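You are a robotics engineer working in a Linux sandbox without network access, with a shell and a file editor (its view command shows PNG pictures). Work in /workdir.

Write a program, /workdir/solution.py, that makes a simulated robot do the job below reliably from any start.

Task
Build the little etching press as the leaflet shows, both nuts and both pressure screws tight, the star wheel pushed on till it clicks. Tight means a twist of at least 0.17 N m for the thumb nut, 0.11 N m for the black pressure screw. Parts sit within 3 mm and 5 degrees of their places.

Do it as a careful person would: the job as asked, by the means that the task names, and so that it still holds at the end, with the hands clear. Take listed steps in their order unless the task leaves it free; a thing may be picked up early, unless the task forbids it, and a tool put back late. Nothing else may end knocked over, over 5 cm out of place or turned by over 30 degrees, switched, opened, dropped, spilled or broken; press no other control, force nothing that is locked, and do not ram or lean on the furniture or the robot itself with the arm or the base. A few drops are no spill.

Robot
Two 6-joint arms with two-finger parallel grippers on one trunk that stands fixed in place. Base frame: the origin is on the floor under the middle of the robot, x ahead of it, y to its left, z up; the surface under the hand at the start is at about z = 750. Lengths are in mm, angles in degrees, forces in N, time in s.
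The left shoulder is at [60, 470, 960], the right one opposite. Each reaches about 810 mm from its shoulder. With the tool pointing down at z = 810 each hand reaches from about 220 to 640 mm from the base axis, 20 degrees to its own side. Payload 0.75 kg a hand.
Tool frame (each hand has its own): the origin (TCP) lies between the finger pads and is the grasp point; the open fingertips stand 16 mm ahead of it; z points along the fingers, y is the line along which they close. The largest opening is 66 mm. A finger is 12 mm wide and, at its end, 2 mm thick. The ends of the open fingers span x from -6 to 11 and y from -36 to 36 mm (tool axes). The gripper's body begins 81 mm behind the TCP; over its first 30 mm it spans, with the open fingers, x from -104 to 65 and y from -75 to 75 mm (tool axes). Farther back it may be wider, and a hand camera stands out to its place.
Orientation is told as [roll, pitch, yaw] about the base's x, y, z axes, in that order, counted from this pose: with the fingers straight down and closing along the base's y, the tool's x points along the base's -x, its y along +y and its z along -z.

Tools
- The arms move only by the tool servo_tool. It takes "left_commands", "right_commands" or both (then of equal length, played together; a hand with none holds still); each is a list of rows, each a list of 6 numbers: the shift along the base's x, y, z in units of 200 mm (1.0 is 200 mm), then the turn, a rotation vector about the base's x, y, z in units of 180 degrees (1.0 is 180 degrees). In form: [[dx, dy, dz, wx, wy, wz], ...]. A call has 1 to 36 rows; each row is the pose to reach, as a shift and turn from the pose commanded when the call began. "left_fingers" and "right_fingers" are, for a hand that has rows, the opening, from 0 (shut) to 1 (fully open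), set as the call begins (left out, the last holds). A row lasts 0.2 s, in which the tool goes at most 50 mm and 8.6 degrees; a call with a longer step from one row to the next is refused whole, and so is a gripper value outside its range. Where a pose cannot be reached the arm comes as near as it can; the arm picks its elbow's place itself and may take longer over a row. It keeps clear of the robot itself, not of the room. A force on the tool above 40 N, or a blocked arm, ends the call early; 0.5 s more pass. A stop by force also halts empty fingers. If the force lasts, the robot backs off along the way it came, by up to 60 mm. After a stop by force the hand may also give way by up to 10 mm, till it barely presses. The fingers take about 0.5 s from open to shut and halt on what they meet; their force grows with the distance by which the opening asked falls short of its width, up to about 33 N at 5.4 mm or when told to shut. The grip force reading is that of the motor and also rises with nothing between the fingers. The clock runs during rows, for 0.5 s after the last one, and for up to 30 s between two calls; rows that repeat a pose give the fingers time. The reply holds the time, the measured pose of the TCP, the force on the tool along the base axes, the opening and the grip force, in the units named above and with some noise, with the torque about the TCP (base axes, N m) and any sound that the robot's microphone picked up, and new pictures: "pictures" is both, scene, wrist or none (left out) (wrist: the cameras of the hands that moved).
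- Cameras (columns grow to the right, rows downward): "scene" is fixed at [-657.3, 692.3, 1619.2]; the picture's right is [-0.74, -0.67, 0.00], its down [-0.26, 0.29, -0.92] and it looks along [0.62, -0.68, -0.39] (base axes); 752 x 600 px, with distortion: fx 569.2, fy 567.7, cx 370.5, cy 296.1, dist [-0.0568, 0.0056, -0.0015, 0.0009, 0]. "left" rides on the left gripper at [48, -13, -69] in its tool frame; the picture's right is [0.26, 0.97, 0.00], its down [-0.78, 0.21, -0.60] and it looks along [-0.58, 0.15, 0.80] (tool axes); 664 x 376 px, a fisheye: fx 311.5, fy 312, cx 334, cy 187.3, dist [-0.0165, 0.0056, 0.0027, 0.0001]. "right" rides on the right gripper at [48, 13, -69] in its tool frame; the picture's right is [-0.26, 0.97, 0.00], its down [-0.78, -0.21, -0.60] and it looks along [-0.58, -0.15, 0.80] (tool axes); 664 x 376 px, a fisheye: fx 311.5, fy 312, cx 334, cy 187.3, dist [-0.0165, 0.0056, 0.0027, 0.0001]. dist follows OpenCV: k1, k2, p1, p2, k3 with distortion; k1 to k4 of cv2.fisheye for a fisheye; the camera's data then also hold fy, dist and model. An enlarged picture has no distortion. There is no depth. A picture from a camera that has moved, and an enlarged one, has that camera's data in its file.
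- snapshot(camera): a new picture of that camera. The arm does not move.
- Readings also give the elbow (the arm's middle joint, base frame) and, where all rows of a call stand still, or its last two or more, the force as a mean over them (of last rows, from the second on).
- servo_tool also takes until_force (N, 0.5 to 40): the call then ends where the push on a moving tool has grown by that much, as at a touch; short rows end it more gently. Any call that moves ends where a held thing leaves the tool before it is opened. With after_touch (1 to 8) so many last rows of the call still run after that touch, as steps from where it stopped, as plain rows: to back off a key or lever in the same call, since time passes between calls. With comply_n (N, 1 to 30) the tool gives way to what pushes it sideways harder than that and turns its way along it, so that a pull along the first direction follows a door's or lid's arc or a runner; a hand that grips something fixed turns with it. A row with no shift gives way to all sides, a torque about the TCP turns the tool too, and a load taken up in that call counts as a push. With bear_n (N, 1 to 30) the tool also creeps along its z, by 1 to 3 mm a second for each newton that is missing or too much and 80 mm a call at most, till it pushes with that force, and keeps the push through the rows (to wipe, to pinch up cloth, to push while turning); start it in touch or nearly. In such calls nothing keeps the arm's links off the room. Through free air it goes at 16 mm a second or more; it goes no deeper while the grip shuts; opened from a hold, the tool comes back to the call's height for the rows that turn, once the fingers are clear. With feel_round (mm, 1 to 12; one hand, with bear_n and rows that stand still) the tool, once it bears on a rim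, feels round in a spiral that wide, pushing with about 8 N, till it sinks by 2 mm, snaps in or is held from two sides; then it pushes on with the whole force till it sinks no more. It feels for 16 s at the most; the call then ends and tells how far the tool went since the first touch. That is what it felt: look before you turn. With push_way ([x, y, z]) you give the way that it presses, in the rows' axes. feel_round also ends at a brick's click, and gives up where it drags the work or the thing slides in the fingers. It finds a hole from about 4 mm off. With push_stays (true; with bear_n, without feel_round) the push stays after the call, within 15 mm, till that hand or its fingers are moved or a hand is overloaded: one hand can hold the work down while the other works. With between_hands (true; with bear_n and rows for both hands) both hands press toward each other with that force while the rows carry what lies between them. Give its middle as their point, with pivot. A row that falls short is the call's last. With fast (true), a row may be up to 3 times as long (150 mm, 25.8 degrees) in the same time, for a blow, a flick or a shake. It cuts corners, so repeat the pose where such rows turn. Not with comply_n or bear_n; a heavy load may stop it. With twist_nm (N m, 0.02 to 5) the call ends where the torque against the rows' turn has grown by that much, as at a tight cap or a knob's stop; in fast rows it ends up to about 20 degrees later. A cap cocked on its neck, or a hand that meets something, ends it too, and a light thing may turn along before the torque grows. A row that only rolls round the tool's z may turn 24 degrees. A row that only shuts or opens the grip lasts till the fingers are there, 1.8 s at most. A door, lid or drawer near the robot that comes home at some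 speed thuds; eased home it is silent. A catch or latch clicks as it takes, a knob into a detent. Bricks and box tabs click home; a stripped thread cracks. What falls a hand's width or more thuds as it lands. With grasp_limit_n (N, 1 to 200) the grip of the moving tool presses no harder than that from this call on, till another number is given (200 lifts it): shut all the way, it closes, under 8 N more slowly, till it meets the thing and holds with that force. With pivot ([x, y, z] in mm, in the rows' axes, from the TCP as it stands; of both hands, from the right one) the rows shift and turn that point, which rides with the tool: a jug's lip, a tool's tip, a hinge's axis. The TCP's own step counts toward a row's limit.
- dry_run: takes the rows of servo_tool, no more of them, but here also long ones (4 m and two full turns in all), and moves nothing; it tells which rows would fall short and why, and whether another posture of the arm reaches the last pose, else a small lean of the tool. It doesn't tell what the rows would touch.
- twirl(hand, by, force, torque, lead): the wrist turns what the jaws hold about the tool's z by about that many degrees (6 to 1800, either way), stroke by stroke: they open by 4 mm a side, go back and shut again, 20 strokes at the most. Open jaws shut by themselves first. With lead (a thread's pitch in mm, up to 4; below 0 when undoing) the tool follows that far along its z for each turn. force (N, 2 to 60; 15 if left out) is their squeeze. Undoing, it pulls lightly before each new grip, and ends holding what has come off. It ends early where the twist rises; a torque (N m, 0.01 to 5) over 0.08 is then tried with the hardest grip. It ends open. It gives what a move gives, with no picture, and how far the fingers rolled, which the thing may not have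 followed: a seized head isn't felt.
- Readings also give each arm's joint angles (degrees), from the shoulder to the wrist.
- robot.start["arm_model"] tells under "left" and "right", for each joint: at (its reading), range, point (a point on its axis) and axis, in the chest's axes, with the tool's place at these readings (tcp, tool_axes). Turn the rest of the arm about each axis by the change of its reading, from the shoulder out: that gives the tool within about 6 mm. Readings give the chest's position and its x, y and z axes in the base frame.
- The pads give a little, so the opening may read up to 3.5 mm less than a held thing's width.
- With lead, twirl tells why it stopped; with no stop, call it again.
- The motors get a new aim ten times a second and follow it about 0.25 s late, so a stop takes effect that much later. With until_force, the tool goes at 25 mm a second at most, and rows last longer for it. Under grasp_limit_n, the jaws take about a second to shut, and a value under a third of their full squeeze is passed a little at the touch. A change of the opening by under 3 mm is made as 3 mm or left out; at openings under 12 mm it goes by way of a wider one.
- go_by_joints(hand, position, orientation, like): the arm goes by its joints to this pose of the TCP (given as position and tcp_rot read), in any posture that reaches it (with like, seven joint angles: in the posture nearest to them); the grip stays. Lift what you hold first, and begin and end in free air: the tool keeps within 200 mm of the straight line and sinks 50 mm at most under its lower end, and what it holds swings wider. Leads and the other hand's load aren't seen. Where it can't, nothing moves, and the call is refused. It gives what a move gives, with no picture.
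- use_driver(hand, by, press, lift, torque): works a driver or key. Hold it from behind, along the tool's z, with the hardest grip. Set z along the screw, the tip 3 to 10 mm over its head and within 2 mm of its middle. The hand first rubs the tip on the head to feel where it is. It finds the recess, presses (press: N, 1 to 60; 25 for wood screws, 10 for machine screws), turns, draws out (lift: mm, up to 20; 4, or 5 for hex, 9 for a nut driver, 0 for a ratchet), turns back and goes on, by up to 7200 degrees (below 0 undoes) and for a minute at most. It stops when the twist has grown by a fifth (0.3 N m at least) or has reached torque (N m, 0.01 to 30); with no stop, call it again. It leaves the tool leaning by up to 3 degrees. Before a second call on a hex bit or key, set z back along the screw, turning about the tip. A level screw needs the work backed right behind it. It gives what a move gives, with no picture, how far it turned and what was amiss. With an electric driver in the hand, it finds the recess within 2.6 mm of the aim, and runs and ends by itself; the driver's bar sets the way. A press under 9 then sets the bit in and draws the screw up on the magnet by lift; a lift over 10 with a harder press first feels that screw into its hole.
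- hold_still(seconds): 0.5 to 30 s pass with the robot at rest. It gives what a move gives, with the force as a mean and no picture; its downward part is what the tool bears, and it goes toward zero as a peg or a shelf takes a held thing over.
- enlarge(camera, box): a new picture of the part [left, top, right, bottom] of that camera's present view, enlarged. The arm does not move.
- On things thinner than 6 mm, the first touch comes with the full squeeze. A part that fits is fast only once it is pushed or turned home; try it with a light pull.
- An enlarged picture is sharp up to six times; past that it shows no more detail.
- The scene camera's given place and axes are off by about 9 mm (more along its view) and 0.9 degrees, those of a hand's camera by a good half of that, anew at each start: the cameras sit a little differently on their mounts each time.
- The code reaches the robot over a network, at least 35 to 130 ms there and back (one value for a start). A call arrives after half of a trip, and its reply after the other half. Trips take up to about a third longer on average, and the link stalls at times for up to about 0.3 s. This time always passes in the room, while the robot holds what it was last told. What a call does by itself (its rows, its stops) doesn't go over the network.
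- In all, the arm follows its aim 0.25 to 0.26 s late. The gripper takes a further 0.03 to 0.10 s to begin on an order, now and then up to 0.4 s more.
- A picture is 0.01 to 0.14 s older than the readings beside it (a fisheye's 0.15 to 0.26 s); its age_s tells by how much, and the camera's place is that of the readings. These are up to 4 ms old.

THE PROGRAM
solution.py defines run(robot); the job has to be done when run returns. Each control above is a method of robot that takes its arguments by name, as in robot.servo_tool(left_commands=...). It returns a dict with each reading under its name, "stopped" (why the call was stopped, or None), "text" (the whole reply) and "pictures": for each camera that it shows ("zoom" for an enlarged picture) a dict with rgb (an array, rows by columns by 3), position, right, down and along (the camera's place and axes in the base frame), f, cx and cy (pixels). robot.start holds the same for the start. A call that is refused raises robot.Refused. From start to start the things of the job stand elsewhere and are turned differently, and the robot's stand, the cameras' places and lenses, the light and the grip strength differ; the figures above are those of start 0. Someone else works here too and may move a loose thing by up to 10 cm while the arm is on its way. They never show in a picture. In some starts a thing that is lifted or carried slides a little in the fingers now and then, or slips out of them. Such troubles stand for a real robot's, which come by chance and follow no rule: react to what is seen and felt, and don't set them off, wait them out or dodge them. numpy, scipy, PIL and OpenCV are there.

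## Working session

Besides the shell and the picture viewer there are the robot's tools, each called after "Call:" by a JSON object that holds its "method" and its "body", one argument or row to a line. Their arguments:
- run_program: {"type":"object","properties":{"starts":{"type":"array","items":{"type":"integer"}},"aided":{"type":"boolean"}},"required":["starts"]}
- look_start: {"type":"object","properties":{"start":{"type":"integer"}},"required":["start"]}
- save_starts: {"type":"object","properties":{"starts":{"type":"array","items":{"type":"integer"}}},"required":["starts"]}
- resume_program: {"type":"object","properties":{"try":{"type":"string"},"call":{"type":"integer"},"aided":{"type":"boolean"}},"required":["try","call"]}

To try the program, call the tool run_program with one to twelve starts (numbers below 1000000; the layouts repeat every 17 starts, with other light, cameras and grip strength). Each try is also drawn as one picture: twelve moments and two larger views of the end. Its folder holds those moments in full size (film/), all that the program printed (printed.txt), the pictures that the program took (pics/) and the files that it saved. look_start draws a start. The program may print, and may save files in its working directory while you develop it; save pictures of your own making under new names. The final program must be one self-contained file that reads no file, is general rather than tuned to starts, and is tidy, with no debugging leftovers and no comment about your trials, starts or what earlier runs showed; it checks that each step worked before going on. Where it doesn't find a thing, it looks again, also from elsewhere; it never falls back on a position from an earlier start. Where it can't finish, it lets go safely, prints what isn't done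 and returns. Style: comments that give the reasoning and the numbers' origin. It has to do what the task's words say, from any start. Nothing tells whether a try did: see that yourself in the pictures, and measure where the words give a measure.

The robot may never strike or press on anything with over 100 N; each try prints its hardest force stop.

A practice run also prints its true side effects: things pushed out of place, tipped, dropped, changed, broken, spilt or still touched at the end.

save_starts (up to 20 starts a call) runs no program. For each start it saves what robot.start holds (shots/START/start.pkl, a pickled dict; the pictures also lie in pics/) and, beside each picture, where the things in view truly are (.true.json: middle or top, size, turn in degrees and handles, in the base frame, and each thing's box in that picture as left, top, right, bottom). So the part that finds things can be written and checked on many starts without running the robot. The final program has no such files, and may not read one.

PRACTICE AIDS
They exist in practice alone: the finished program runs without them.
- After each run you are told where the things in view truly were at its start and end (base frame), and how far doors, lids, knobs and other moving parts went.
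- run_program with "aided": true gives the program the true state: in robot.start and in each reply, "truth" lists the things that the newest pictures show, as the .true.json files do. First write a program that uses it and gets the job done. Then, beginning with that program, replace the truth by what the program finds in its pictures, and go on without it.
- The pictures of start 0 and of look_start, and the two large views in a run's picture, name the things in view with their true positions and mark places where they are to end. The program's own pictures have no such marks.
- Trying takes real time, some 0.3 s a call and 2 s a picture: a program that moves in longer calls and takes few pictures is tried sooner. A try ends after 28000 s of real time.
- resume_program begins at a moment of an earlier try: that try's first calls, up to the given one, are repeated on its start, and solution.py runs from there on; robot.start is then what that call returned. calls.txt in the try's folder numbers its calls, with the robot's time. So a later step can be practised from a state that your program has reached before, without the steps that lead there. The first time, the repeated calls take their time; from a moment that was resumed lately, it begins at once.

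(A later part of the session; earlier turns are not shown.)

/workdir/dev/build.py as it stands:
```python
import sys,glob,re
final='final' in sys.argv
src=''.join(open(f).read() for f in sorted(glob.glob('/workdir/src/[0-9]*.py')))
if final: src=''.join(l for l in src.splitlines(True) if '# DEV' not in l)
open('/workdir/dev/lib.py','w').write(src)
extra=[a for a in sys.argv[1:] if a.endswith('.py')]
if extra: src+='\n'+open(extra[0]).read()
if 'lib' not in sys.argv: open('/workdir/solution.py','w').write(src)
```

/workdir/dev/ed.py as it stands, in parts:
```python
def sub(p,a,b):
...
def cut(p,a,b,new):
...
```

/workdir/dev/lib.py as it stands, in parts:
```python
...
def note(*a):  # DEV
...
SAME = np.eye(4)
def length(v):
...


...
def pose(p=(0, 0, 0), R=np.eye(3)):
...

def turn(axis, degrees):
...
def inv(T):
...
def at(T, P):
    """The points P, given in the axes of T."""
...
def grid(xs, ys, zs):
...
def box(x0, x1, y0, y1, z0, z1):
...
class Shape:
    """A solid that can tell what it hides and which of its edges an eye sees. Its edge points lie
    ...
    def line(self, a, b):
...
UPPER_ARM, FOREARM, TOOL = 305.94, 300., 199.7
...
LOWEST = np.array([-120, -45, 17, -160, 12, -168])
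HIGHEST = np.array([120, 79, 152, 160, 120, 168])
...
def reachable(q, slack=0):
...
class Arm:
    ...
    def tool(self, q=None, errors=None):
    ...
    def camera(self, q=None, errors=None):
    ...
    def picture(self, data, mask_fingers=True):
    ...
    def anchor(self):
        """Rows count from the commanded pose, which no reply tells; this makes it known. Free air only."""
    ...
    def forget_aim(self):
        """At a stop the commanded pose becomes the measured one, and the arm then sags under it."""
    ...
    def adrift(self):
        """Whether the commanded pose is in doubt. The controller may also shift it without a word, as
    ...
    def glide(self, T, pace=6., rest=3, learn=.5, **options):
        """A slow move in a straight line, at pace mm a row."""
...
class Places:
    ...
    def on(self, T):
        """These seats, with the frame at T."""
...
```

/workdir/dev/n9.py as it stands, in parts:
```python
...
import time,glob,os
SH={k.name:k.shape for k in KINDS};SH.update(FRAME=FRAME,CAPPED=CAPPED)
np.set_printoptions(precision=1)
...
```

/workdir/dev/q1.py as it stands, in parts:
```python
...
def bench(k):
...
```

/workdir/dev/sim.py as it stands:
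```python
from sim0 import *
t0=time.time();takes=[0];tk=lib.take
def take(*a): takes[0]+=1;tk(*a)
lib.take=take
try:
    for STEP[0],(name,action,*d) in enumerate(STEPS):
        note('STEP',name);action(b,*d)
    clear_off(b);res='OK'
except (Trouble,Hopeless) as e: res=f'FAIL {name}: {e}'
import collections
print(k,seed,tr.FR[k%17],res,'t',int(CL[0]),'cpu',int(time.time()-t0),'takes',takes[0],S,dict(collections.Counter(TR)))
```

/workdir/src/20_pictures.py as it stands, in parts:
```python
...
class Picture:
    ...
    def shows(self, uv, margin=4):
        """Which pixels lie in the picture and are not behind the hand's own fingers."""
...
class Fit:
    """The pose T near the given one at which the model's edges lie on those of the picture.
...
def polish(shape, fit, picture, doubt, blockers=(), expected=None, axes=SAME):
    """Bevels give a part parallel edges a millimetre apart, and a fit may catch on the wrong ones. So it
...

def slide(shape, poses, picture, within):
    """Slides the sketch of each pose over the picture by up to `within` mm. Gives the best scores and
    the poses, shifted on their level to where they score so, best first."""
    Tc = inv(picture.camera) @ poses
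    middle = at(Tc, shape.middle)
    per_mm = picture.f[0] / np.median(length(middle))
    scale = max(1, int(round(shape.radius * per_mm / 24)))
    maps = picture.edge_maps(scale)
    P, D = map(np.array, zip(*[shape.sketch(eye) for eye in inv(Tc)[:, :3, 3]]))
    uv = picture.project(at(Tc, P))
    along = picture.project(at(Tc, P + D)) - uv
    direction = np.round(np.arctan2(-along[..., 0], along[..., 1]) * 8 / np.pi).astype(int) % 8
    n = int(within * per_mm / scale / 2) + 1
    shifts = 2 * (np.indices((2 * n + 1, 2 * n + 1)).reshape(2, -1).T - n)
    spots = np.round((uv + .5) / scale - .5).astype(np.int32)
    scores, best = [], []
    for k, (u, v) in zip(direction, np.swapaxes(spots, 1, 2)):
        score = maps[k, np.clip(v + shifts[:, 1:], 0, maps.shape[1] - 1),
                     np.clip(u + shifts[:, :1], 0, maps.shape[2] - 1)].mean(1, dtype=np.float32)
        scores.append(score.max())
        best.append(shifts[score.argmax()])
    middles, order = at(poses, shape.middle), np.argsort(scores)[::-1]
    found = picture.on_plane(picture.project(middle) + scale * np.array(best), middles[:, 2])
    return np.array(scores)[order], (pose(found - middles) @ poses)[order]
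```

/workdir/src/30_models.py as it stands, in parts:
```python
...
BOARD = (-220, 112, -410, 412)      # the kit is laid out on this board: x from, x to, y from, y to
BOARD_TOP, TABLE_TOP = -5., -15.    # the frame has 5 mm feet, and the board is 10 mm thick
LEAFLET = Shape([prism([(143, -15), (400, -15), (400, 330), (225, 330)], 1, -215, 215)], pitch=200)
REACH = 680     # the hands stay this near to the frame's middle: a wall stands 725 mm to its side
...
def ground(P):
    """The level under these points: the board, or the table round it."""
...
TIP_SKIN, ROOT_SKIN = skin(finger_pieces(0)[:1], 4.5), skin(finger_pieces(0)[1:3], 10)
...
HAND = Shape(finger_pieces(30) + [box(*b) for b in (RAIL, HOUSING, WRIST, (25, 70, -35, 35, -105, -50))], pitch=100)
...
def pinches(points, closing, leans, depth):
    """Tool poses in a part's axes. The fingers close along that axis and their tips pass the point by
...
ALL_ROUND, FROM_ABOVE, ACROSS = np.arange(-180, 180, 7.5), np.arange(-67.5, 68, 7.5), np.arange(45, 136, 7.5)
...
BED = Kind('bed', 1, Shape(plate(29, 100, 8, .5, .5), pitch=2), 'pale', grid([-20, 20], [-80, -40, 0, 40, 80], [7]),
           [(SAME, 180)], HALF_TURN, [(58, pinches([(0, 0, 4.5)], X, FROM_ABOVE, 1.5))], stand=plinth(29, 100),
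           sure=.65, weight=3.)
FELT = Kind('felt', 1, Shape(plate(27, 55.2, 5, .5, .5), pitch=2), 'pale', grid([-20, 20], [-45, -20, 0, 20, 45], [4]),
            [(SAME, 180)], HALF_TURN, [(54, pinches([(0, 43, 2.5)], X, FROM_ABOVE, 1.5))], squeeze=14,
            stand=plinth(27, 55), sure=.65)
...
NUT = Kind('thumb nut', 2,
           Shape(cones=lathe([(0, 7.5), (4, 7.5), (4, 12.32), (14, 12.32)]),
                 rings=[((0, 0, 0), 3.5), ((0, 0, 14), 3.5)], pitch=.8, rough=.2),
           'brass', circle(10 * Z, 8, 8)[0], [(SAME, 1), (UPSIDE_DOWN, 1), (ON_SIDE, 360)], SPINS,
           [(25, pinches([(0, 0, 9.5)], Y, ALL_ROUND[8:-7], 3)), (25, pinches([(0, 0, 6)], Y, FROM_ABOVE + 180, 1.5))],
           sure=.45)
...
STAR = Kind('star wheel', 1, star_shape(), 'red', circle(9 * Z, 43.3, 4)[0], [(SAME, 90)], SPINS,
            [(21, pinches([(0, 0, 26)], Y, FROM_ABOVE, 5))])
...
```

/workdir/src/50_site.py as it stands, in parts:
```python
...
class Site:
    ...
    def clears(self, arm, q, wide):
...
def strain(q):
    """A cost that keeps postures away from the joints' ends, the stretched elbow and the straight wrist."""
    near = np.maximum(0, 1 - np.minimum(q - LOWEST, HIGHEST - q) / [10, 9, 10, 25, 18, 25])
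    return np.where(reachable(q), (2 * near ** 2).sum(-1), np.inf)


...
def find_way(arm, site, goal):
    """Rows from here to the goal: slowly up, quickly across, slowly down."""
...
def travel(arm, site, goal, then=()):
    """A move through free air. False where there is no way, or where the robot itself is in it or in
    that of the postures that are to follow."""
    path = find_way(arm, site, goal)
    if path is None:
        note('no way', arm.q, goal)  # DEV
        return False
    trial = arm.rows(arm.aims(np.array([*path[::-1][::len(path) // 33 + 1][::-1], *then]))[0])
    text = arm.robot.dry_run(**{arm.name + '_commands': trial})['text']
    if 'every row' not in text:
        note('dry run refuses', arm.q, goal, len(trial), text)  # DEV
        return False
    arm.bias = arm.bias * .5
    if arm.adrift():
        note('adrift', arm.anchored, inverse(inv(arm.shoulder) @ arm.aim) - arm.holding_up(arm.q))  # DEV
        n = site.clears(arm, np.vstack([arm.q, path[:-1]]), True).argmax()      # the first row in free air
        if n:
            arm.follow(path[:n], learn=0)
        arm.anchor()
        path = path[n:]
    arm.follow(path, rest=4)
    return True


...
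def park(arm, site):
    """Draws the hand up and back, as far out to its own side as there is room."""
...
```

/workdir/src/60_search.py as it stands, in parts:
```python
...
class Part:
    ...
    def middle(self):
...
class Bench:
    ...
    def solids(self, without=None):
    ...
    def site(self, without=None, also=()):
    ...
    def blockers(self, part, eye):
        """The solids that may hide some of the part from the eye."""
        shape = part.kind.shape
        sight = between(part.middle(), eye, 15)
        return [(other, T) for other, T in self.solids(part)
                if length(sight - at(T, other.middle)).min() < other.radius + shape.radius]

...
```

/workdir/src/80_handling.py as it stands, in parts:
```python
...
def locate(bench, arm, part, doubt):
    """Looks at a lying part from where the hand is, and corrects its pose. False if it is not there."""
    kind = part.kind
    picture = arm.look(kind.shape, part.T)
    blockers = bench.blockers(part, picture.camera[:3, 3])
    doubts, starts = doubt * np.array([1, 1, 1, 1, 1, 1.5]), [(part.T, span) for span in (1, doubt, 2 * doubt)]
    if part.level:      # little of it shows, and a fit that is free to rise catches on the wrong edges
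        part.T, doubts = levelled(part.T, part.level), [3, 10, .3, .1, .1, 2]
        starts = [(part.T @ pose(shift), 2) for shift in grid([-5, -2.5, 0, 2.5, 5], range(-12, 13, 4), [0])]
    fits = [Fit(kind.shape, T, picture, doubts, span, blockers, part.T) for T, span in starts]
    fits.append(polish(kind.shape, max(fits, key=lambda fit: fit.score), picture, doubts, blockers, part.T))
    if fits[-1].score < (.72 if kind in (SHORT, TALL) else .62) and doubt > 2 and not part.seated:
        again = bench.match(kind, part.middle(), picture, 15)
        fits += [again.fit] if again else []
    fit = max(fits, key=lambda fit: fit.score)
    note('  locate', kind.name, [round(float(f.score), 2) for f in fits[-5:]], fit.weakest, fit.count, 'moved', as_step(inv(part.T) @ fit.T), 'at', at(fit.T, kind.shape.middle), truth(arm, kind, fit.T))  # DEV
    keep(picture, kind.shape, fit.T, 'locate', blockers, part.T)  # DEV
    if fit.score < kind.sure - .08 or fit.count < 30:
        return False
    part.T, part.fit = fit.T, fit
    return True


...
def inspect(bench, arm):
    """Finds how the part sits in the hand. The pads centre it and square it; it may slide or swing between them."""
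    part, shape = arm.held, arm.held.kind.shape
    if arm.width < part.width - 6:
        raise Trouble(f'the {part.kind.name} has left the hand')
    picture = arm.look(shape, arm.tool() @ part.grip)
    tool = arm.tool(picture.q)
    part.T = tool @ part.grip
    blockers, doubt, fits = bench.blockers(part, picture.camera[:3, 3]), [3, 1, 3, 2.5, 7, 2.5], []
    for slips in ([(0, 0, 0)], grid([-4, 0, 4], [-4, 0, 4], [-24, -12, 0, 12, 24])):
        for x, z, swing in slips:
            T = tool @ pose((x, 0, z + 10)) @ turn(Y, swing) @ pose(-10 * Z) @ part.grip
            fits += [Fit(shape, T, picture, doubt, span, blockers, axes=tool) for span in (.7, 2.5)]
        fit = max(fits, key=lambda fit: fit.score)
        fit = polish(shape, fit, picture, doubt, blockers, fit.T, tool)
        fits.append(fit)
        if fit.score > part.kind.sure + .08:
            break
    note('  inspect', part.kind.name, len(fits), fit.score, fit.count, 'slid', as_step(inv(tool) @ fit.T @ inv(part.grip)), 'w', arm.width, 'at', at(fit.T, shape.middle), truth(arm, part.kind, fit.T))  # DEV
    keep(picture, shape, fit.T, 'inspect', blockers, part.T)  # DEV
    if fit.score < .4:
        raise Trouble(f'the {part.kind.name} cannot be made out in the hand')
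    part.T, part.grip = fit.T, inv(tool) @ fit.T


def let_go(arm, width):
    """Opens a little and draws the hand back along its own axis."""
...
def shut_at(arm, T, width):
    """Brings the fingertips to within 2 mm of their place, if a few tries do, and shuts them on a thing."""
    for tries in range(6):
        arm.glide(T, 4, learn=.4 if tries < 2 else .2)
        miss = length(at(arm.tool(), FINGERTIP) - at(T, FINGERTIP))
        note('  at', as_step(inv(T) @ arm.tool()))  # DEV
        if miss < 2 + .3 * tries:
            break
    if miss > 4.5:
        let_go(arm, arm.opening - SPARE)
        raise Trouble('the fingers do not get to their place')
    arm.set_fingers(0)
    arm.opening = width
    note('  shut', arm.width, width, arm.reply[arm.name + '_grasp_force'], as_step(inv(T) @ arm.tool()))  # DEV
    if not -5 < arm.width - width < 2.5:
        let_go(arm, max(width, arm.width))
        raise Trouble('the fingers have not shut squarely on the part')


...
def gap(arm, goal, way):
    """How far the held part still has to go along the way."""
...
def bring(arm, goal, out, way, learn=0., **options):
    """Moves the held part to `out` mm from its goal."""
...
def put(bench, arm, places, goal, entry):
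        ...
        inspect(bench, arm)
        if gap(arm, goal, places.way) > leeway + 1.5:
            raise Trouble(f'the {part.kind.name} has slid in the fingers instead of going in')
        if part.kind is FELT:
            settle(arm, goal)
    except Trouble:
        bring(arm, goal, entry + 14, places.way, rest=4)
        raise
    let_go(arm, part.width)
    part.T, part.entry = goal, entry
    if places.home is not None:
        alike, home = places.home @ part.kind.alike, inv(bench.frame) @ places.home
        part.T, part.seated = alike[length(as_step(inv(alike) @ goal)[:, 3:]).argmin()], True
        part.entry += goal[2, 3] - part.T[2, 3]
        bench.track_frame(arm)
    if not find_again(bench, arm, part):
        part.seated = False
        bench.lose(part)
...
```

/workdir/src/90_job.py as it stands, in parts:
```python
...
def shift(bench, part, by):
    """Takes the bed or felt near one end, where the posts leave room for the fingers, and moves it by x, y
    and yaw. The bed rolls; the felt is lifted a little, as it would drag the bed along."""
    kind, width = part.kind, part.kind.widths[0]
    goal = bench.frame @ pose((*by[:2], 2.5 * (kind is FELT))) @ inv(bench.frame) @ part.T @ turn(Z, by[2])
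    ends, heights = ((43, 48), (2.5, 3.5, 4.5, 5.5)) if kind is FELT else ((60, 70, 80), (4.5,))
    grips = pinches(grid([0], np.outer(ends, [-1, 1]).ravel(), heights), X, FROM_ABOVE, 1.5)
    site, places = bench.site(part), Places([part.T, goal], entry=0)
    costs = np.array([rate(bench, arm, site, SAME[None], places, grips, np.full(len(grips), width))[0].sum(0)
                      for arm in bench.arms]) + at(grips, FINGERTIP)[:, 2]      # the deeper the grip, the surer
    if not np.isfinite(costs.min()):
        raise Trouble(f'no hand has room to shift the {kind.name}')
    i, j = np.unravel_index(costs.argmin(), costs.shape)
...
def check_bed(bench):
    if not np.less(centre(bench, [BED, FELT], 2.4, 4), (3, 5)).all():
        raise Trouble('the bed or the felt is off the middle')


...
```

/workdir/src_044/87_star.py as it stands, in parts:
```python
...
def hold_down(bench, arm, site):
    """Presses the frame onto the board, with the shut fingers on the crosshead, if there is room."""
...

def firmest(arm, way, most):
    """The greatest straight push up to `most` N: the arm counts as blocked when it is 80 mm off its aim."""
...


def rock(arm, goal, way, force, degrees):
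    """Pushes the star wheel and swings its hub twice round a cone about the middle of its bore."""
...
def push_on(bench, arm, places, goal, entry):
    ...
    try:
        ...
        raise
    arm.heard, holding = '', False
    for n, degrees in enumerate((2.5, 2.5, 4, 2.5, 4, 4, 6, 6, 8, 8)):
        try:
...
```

```bash
cd /workdir; rm -rf src_047; cp -r src src_047; cd dev; cat ed.py; grep -n "def shname" -A6 devaid.py; cat > /tmp/e.py <<'E'
from ed import *
sub('20_pictures.py','''def slide(shape, poses, picture, within):''','''def tipped(shape, fit, picture, blockers):
    """Seen end on, a nut that is tipped by 25 degrees still fits upright at about 0.6, where its true
    pose scores 0.8. So it is tried tipped every way, about its middle and about the face that shows."""
    doubt, eye = [4, 4, 4, 8, 8, 8], at(inv(fit.T), picture.camera[:3, 3])
    pivots = shape.middle, shape.middle * (1 + np.sign(eye[2] - shape.middle[2]))
    starts = [fit.T @ pose(pivot) @ turn(at(turn(Z, heading), X), tilt) @ pose(-pivot)
              for pivot in pivots for heading in range(0, 360, 45) for tilt in (15, 30, 45)]
    fits = sorted((Fit(shape, T, picture, doubt, 2.3, blockers) for T in starts), key=lambda other: -other.score)
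    best = max((polish(shape, other, picture, doubt, blockers, other.T) for other in fits[:2]), key=lambda other: other.score)
    return best if best.score > max(.7, fit.score + .06) else fit


def slide(shape, poses, picture, within):''')
sub('80_handling.py','''    fit = max(fits, key=lambda fit: fit.score)
    note('  locate',''','''    fit = max(fits, key=lambda fit: fit.score)
    if kind is NUT and fit.score < .72:
        fit = tipped(kind.shape, fit, picture, blockers)
        fits.append(fit)  # DEV
    note('  locate',''')
sub('80_handling.py','''Fit(shape, T, picture, doubt, span, blockers, axes=tool) for span in (.7, 2.5)]''','''Fit(shape, T, picture, doubt, span, blockers, part.T, tool) for span in (.7, 2.5)]''')
sub('80_handling.py','''        if fit.score > part.kind.sure + .08:
            break
''','''        if part.kind is NUT and fit.score < .72:
            fit = tipped(shape, fit, picture, blockers)
            fits.append(fit)
        if fit.score > part.kind.sure + .08:
            break
''')
sub('80_handling.py','''        if miss < 2 + .3 * tries:
            break''','''        if miss < 2 + .3 * tries or tries and miss > 7:        # the latter: something is in the way
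            break''')
sub('30_models.py','''LEAFLET = Shape(''','''SLAB = Shape([box(*BOARD, TABLE_TOP, BOARD_TOP - 1)], pitch=900)
LEAFLET = Shape(''')
sub('60_search.py','''        return [(other, T) for other, T in self.solids(part)
                if length(sight - at(T, other.middle)).min() < other.radius + shape.radius]''','''        return [(other, T) for other, T in self.solids(part) + [(SLAB, SAME)] * bool(ground(part.middle()) < BOARD_TOP)
                if length(sight - at(T, other.middle)).min() < other.radius + shape.radius]''')
sub('50_site.py','''    """A cost that keeps postures away from the joints' ends, the stretched elbow and the straight wrist."""
    near = np.maximum(0, 1 - np.minimum(q - LOWEST, HIGHEST - q) / [10, 9, 10, 25, 18, 25])
    return np.where(reachable(q), (2 * near ** 2).sum(-1), np.inf)''','''    """A cost that keeps postures away from the joints' ends, the stretched elbow and the straight wrist,
    and the wrist off the chest, which it meets within 130 mm of the shoulders' line."""
    near = np.maximum(0, 1 - np.minimum(q - LOWEST, HIGHEST - q) / [10, 9, 10, 25, 18, 25])
    wrist = UPPER_ARM * np.exp(1j * np.radians(q[..., 1])) + FOREARM * np.exp(1j * np.radians(q[..., 1] + q[..., 2]))
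    cramped = (wrist.imag * np.cos(np.radians(q[..., 0])) < 130) & (wrist.real < 120)
    return np.where(reachable(q), (2 * near ** 2).sum(-1) + 8 * cramped, np.inf)''')
sub('50_site.py','''    path = find_way(arm, site, goal)
    if path is None:''','''    if arm.adrift() and site.clears(arm, arm.q[None], True)[0]:
        arm.anchor()
    path = find_way(arm, site, goal)
    if path is None:''')
sub('87_star.py','''def firmest(arm''','''def ease_off(arm, site):
    """Ends the hold by steps. Where the other arm has been blocked, the push may be gone already, and
    the hand then rises from the first step on."""
    here = arm.tool()
    for force, up in ((14, 0), (6, 0), (0, 0), (0, 30)):
        arm.glide(pose(up * Z) @ here, learn=0, push=-force * Z)
        if (arm.tool() - here)[2, 3] > up + 12:
            arm.forget_aim()
            break
    park(arm, site)


def firmest(arm''')
cut('87_star.py','''    arm.heard, holding = '', False''','''    let_go(arm, part.width)
    locate(''','''    site = bench.site(also=[(HAND, arm.tool()), (STAR.shape, part.T)])
    arm.heard, holding = '', False
    for n, degrees in enumerate((2.5, 2.5, 4, 2.5, 4, 4, 6, 6, 8, 8)):
        stopped = False
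        try:
            holding = holding or n > 2 and hold_down(bench, other, site)
            rock(arm, goal, way, firmest(arm, way, 28 if holding else 16), degrees)
            inspect(bench, arm)
        except Trouble as trouble:
            note('TROUBLE', trouble)  # DEV
            bring(arm, goal, gap(arm, goal, way), way)
            stopped = True
        part.clicked = 'snap' in arm.heard or 'click' in arm.heard
        if holding and (stopped or part.clicked or n == 9):
            ease_off(other, site)
            holding = False
        if part.clicked:
            break
    part.T, part.seated = arm.tool() @ part.grip, True
''')
sub('90_job.py','''    ends, heights = ((43, 48), (2.5, 3.5, 4.5, 5.5)) if kind is FELT else ((60, 70, 80), (4.5,))
    grips = pinches(grid([0], np.outer(ends, [-1, 1]).ravel(), heights), X, FROM_ABOVE, 1.5)
''','''    ends = (43, 48) if kind is FELT else (60, 70, 80)
    grips = pinches(grid([0], np.outer(ends, [-1, 1]).ravel(), [4.5]), X, FROM_ABOVE, 1.5)
    if kind is FELT:        # the fingers' lowest corner stays 2 mm over the bed, which is wider
        grips = pose(np.outer(2 - at(grips, TIP_SKIN)[..., 2].min(1), Z)) @ grips
''')
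sub('90_job.py','[BED, FELT], 2.4, 4)','[BED, FELT], 2.1, 4)')
E
PYTHONPATH=. python /tmp/e.py && sed -n '/^def push_on/,$p' ../src/87_star.py && python build.py && python lint.py
```

```text
def sub(p,a,b):
    p='/workdir/src/'+p;s=open(p).read();assert a in s,(p,a);open(p,'w').write(s.replace(a,b))
def cut(p,a,b,new):
    p='/workdir/src/'+p;s=open(p).read();i=s.index(a);j=s.index(b,i) if b else len(s);open(p,'w').write(s[:i]+new+s[j:])
22:def shname(G,s):
23-    return next((k.name for k in G['KINDS'] if k.shape is s),None) or next((n for n in ('FRAME','CAPPED') if G[n] is s),None)
24-def keep(G,p,shape,T,tag,blockers=(),T0=None):
25-    d={k:v for k,v in vars(p).items() if k not in('rgb','kept','fingers')}
26-    pickle.dump((N[0]+1,tag,shname(G,shape),T0,T,[(shname(G,s),t) for s,t in blockers],d,cv2.imencode('.jpg',p.rgb,[1,97])[1],None if p.fingers is None else cv2.imencode('.png',p.fingers.astype('uint8'))[1]),open('fits.pkl','ab'))
27-    k=460/p.rgb.shape[0];I=cv2.resize(p.rgb,None,fx=k,fy=k,interpolation=cv2.INTER_AREA)
28-    for u in G['seen_edges'](shape,T,p,blockers)[1]: cv2.circle(I,tuple(np.round(((u+.5)*k-.5)*8).astype(int)),5,(0,255,255),-1,cv2.LINE_AA,3)
def push_on(bench, arm, places, goal, entry):
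    """Pushes the star wheel on till it clicks. Past 16 N the frame would slide or tip, so for a harder
    push the other hand holds it down."""
    part, way = arm.held, places.way
    other = bench.arms[arm is bench.arms[0]]
    try:
        slide_on(arm, goal, entry, way)
        inspect(bench, arm)
        if gap(arm, goal, way) > 6:
            raise Trouble('the star wheel has slid in the fingers instead of going on')
    except Trouble:
        bring(arm, goal, entry + 14, way, rest=4)
        raise
    site = bench.site(also=[(HAND, arm.tool()), (STAR.shape, part.T)])
    arm.heard, holding = '', False
    for n, degrees in enumerate((2.5, 2.5, 4, 2.5, 4, 4, 6, 6, 8, 8)):
        stopped = False
        try:
            holding = holding or n > 2 and hold_down(bench, other, site)
            rock(arm, goal, way, firmest(arm, way, 28 if holding else 16), degrees)
            inspect(bench, arm)
        except Trouble as trouble:
            note('TROUBLE', trouble)  # DEV
            bring(arm, goal, gap(arm, goal, way), way)
            stopped = True
        part.clicked = 'snap' in arm.heard or 'click' in arm.heard
        if holding and (stopped or part.clicked or n == 9):
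            ease_off(other, site)
            holding = False
        if part.clicked:
            break
    part.T, part.seated = arm.tool() @ part.grip, True
    let_go(arm, part.width)
    locate(bench, arm, part, 2)
    return True
```

```bash
cd /workdir/dev; sed -i "s/for n in ('FRAME','CAPPED')/for n in ('FRAME','CAPPED','SLAB')/" devaid.py; sed -i "s/SH.update(FRAME=FRAME,CAPPED=CAPPED)/SH.update(FRAME=FRAME,CAPPED=CAPPED,SLAB=SLAB)/" n*.py; python build.py lib; python build.py; for k in 1 9; do timeout 280 python sim.py $k 1 2>&1 | tail -4 | cut -c1-200; done
```

```text
1 1 (555, 50) OK t 2508 cpu 35 takes 24 [84, 148, 96, 136, 'F16'] {}
9 1 (505, 150) OK t 2073 cpu 17 takes 18 [152, 320, 152, 324, 'F16'] {}
```

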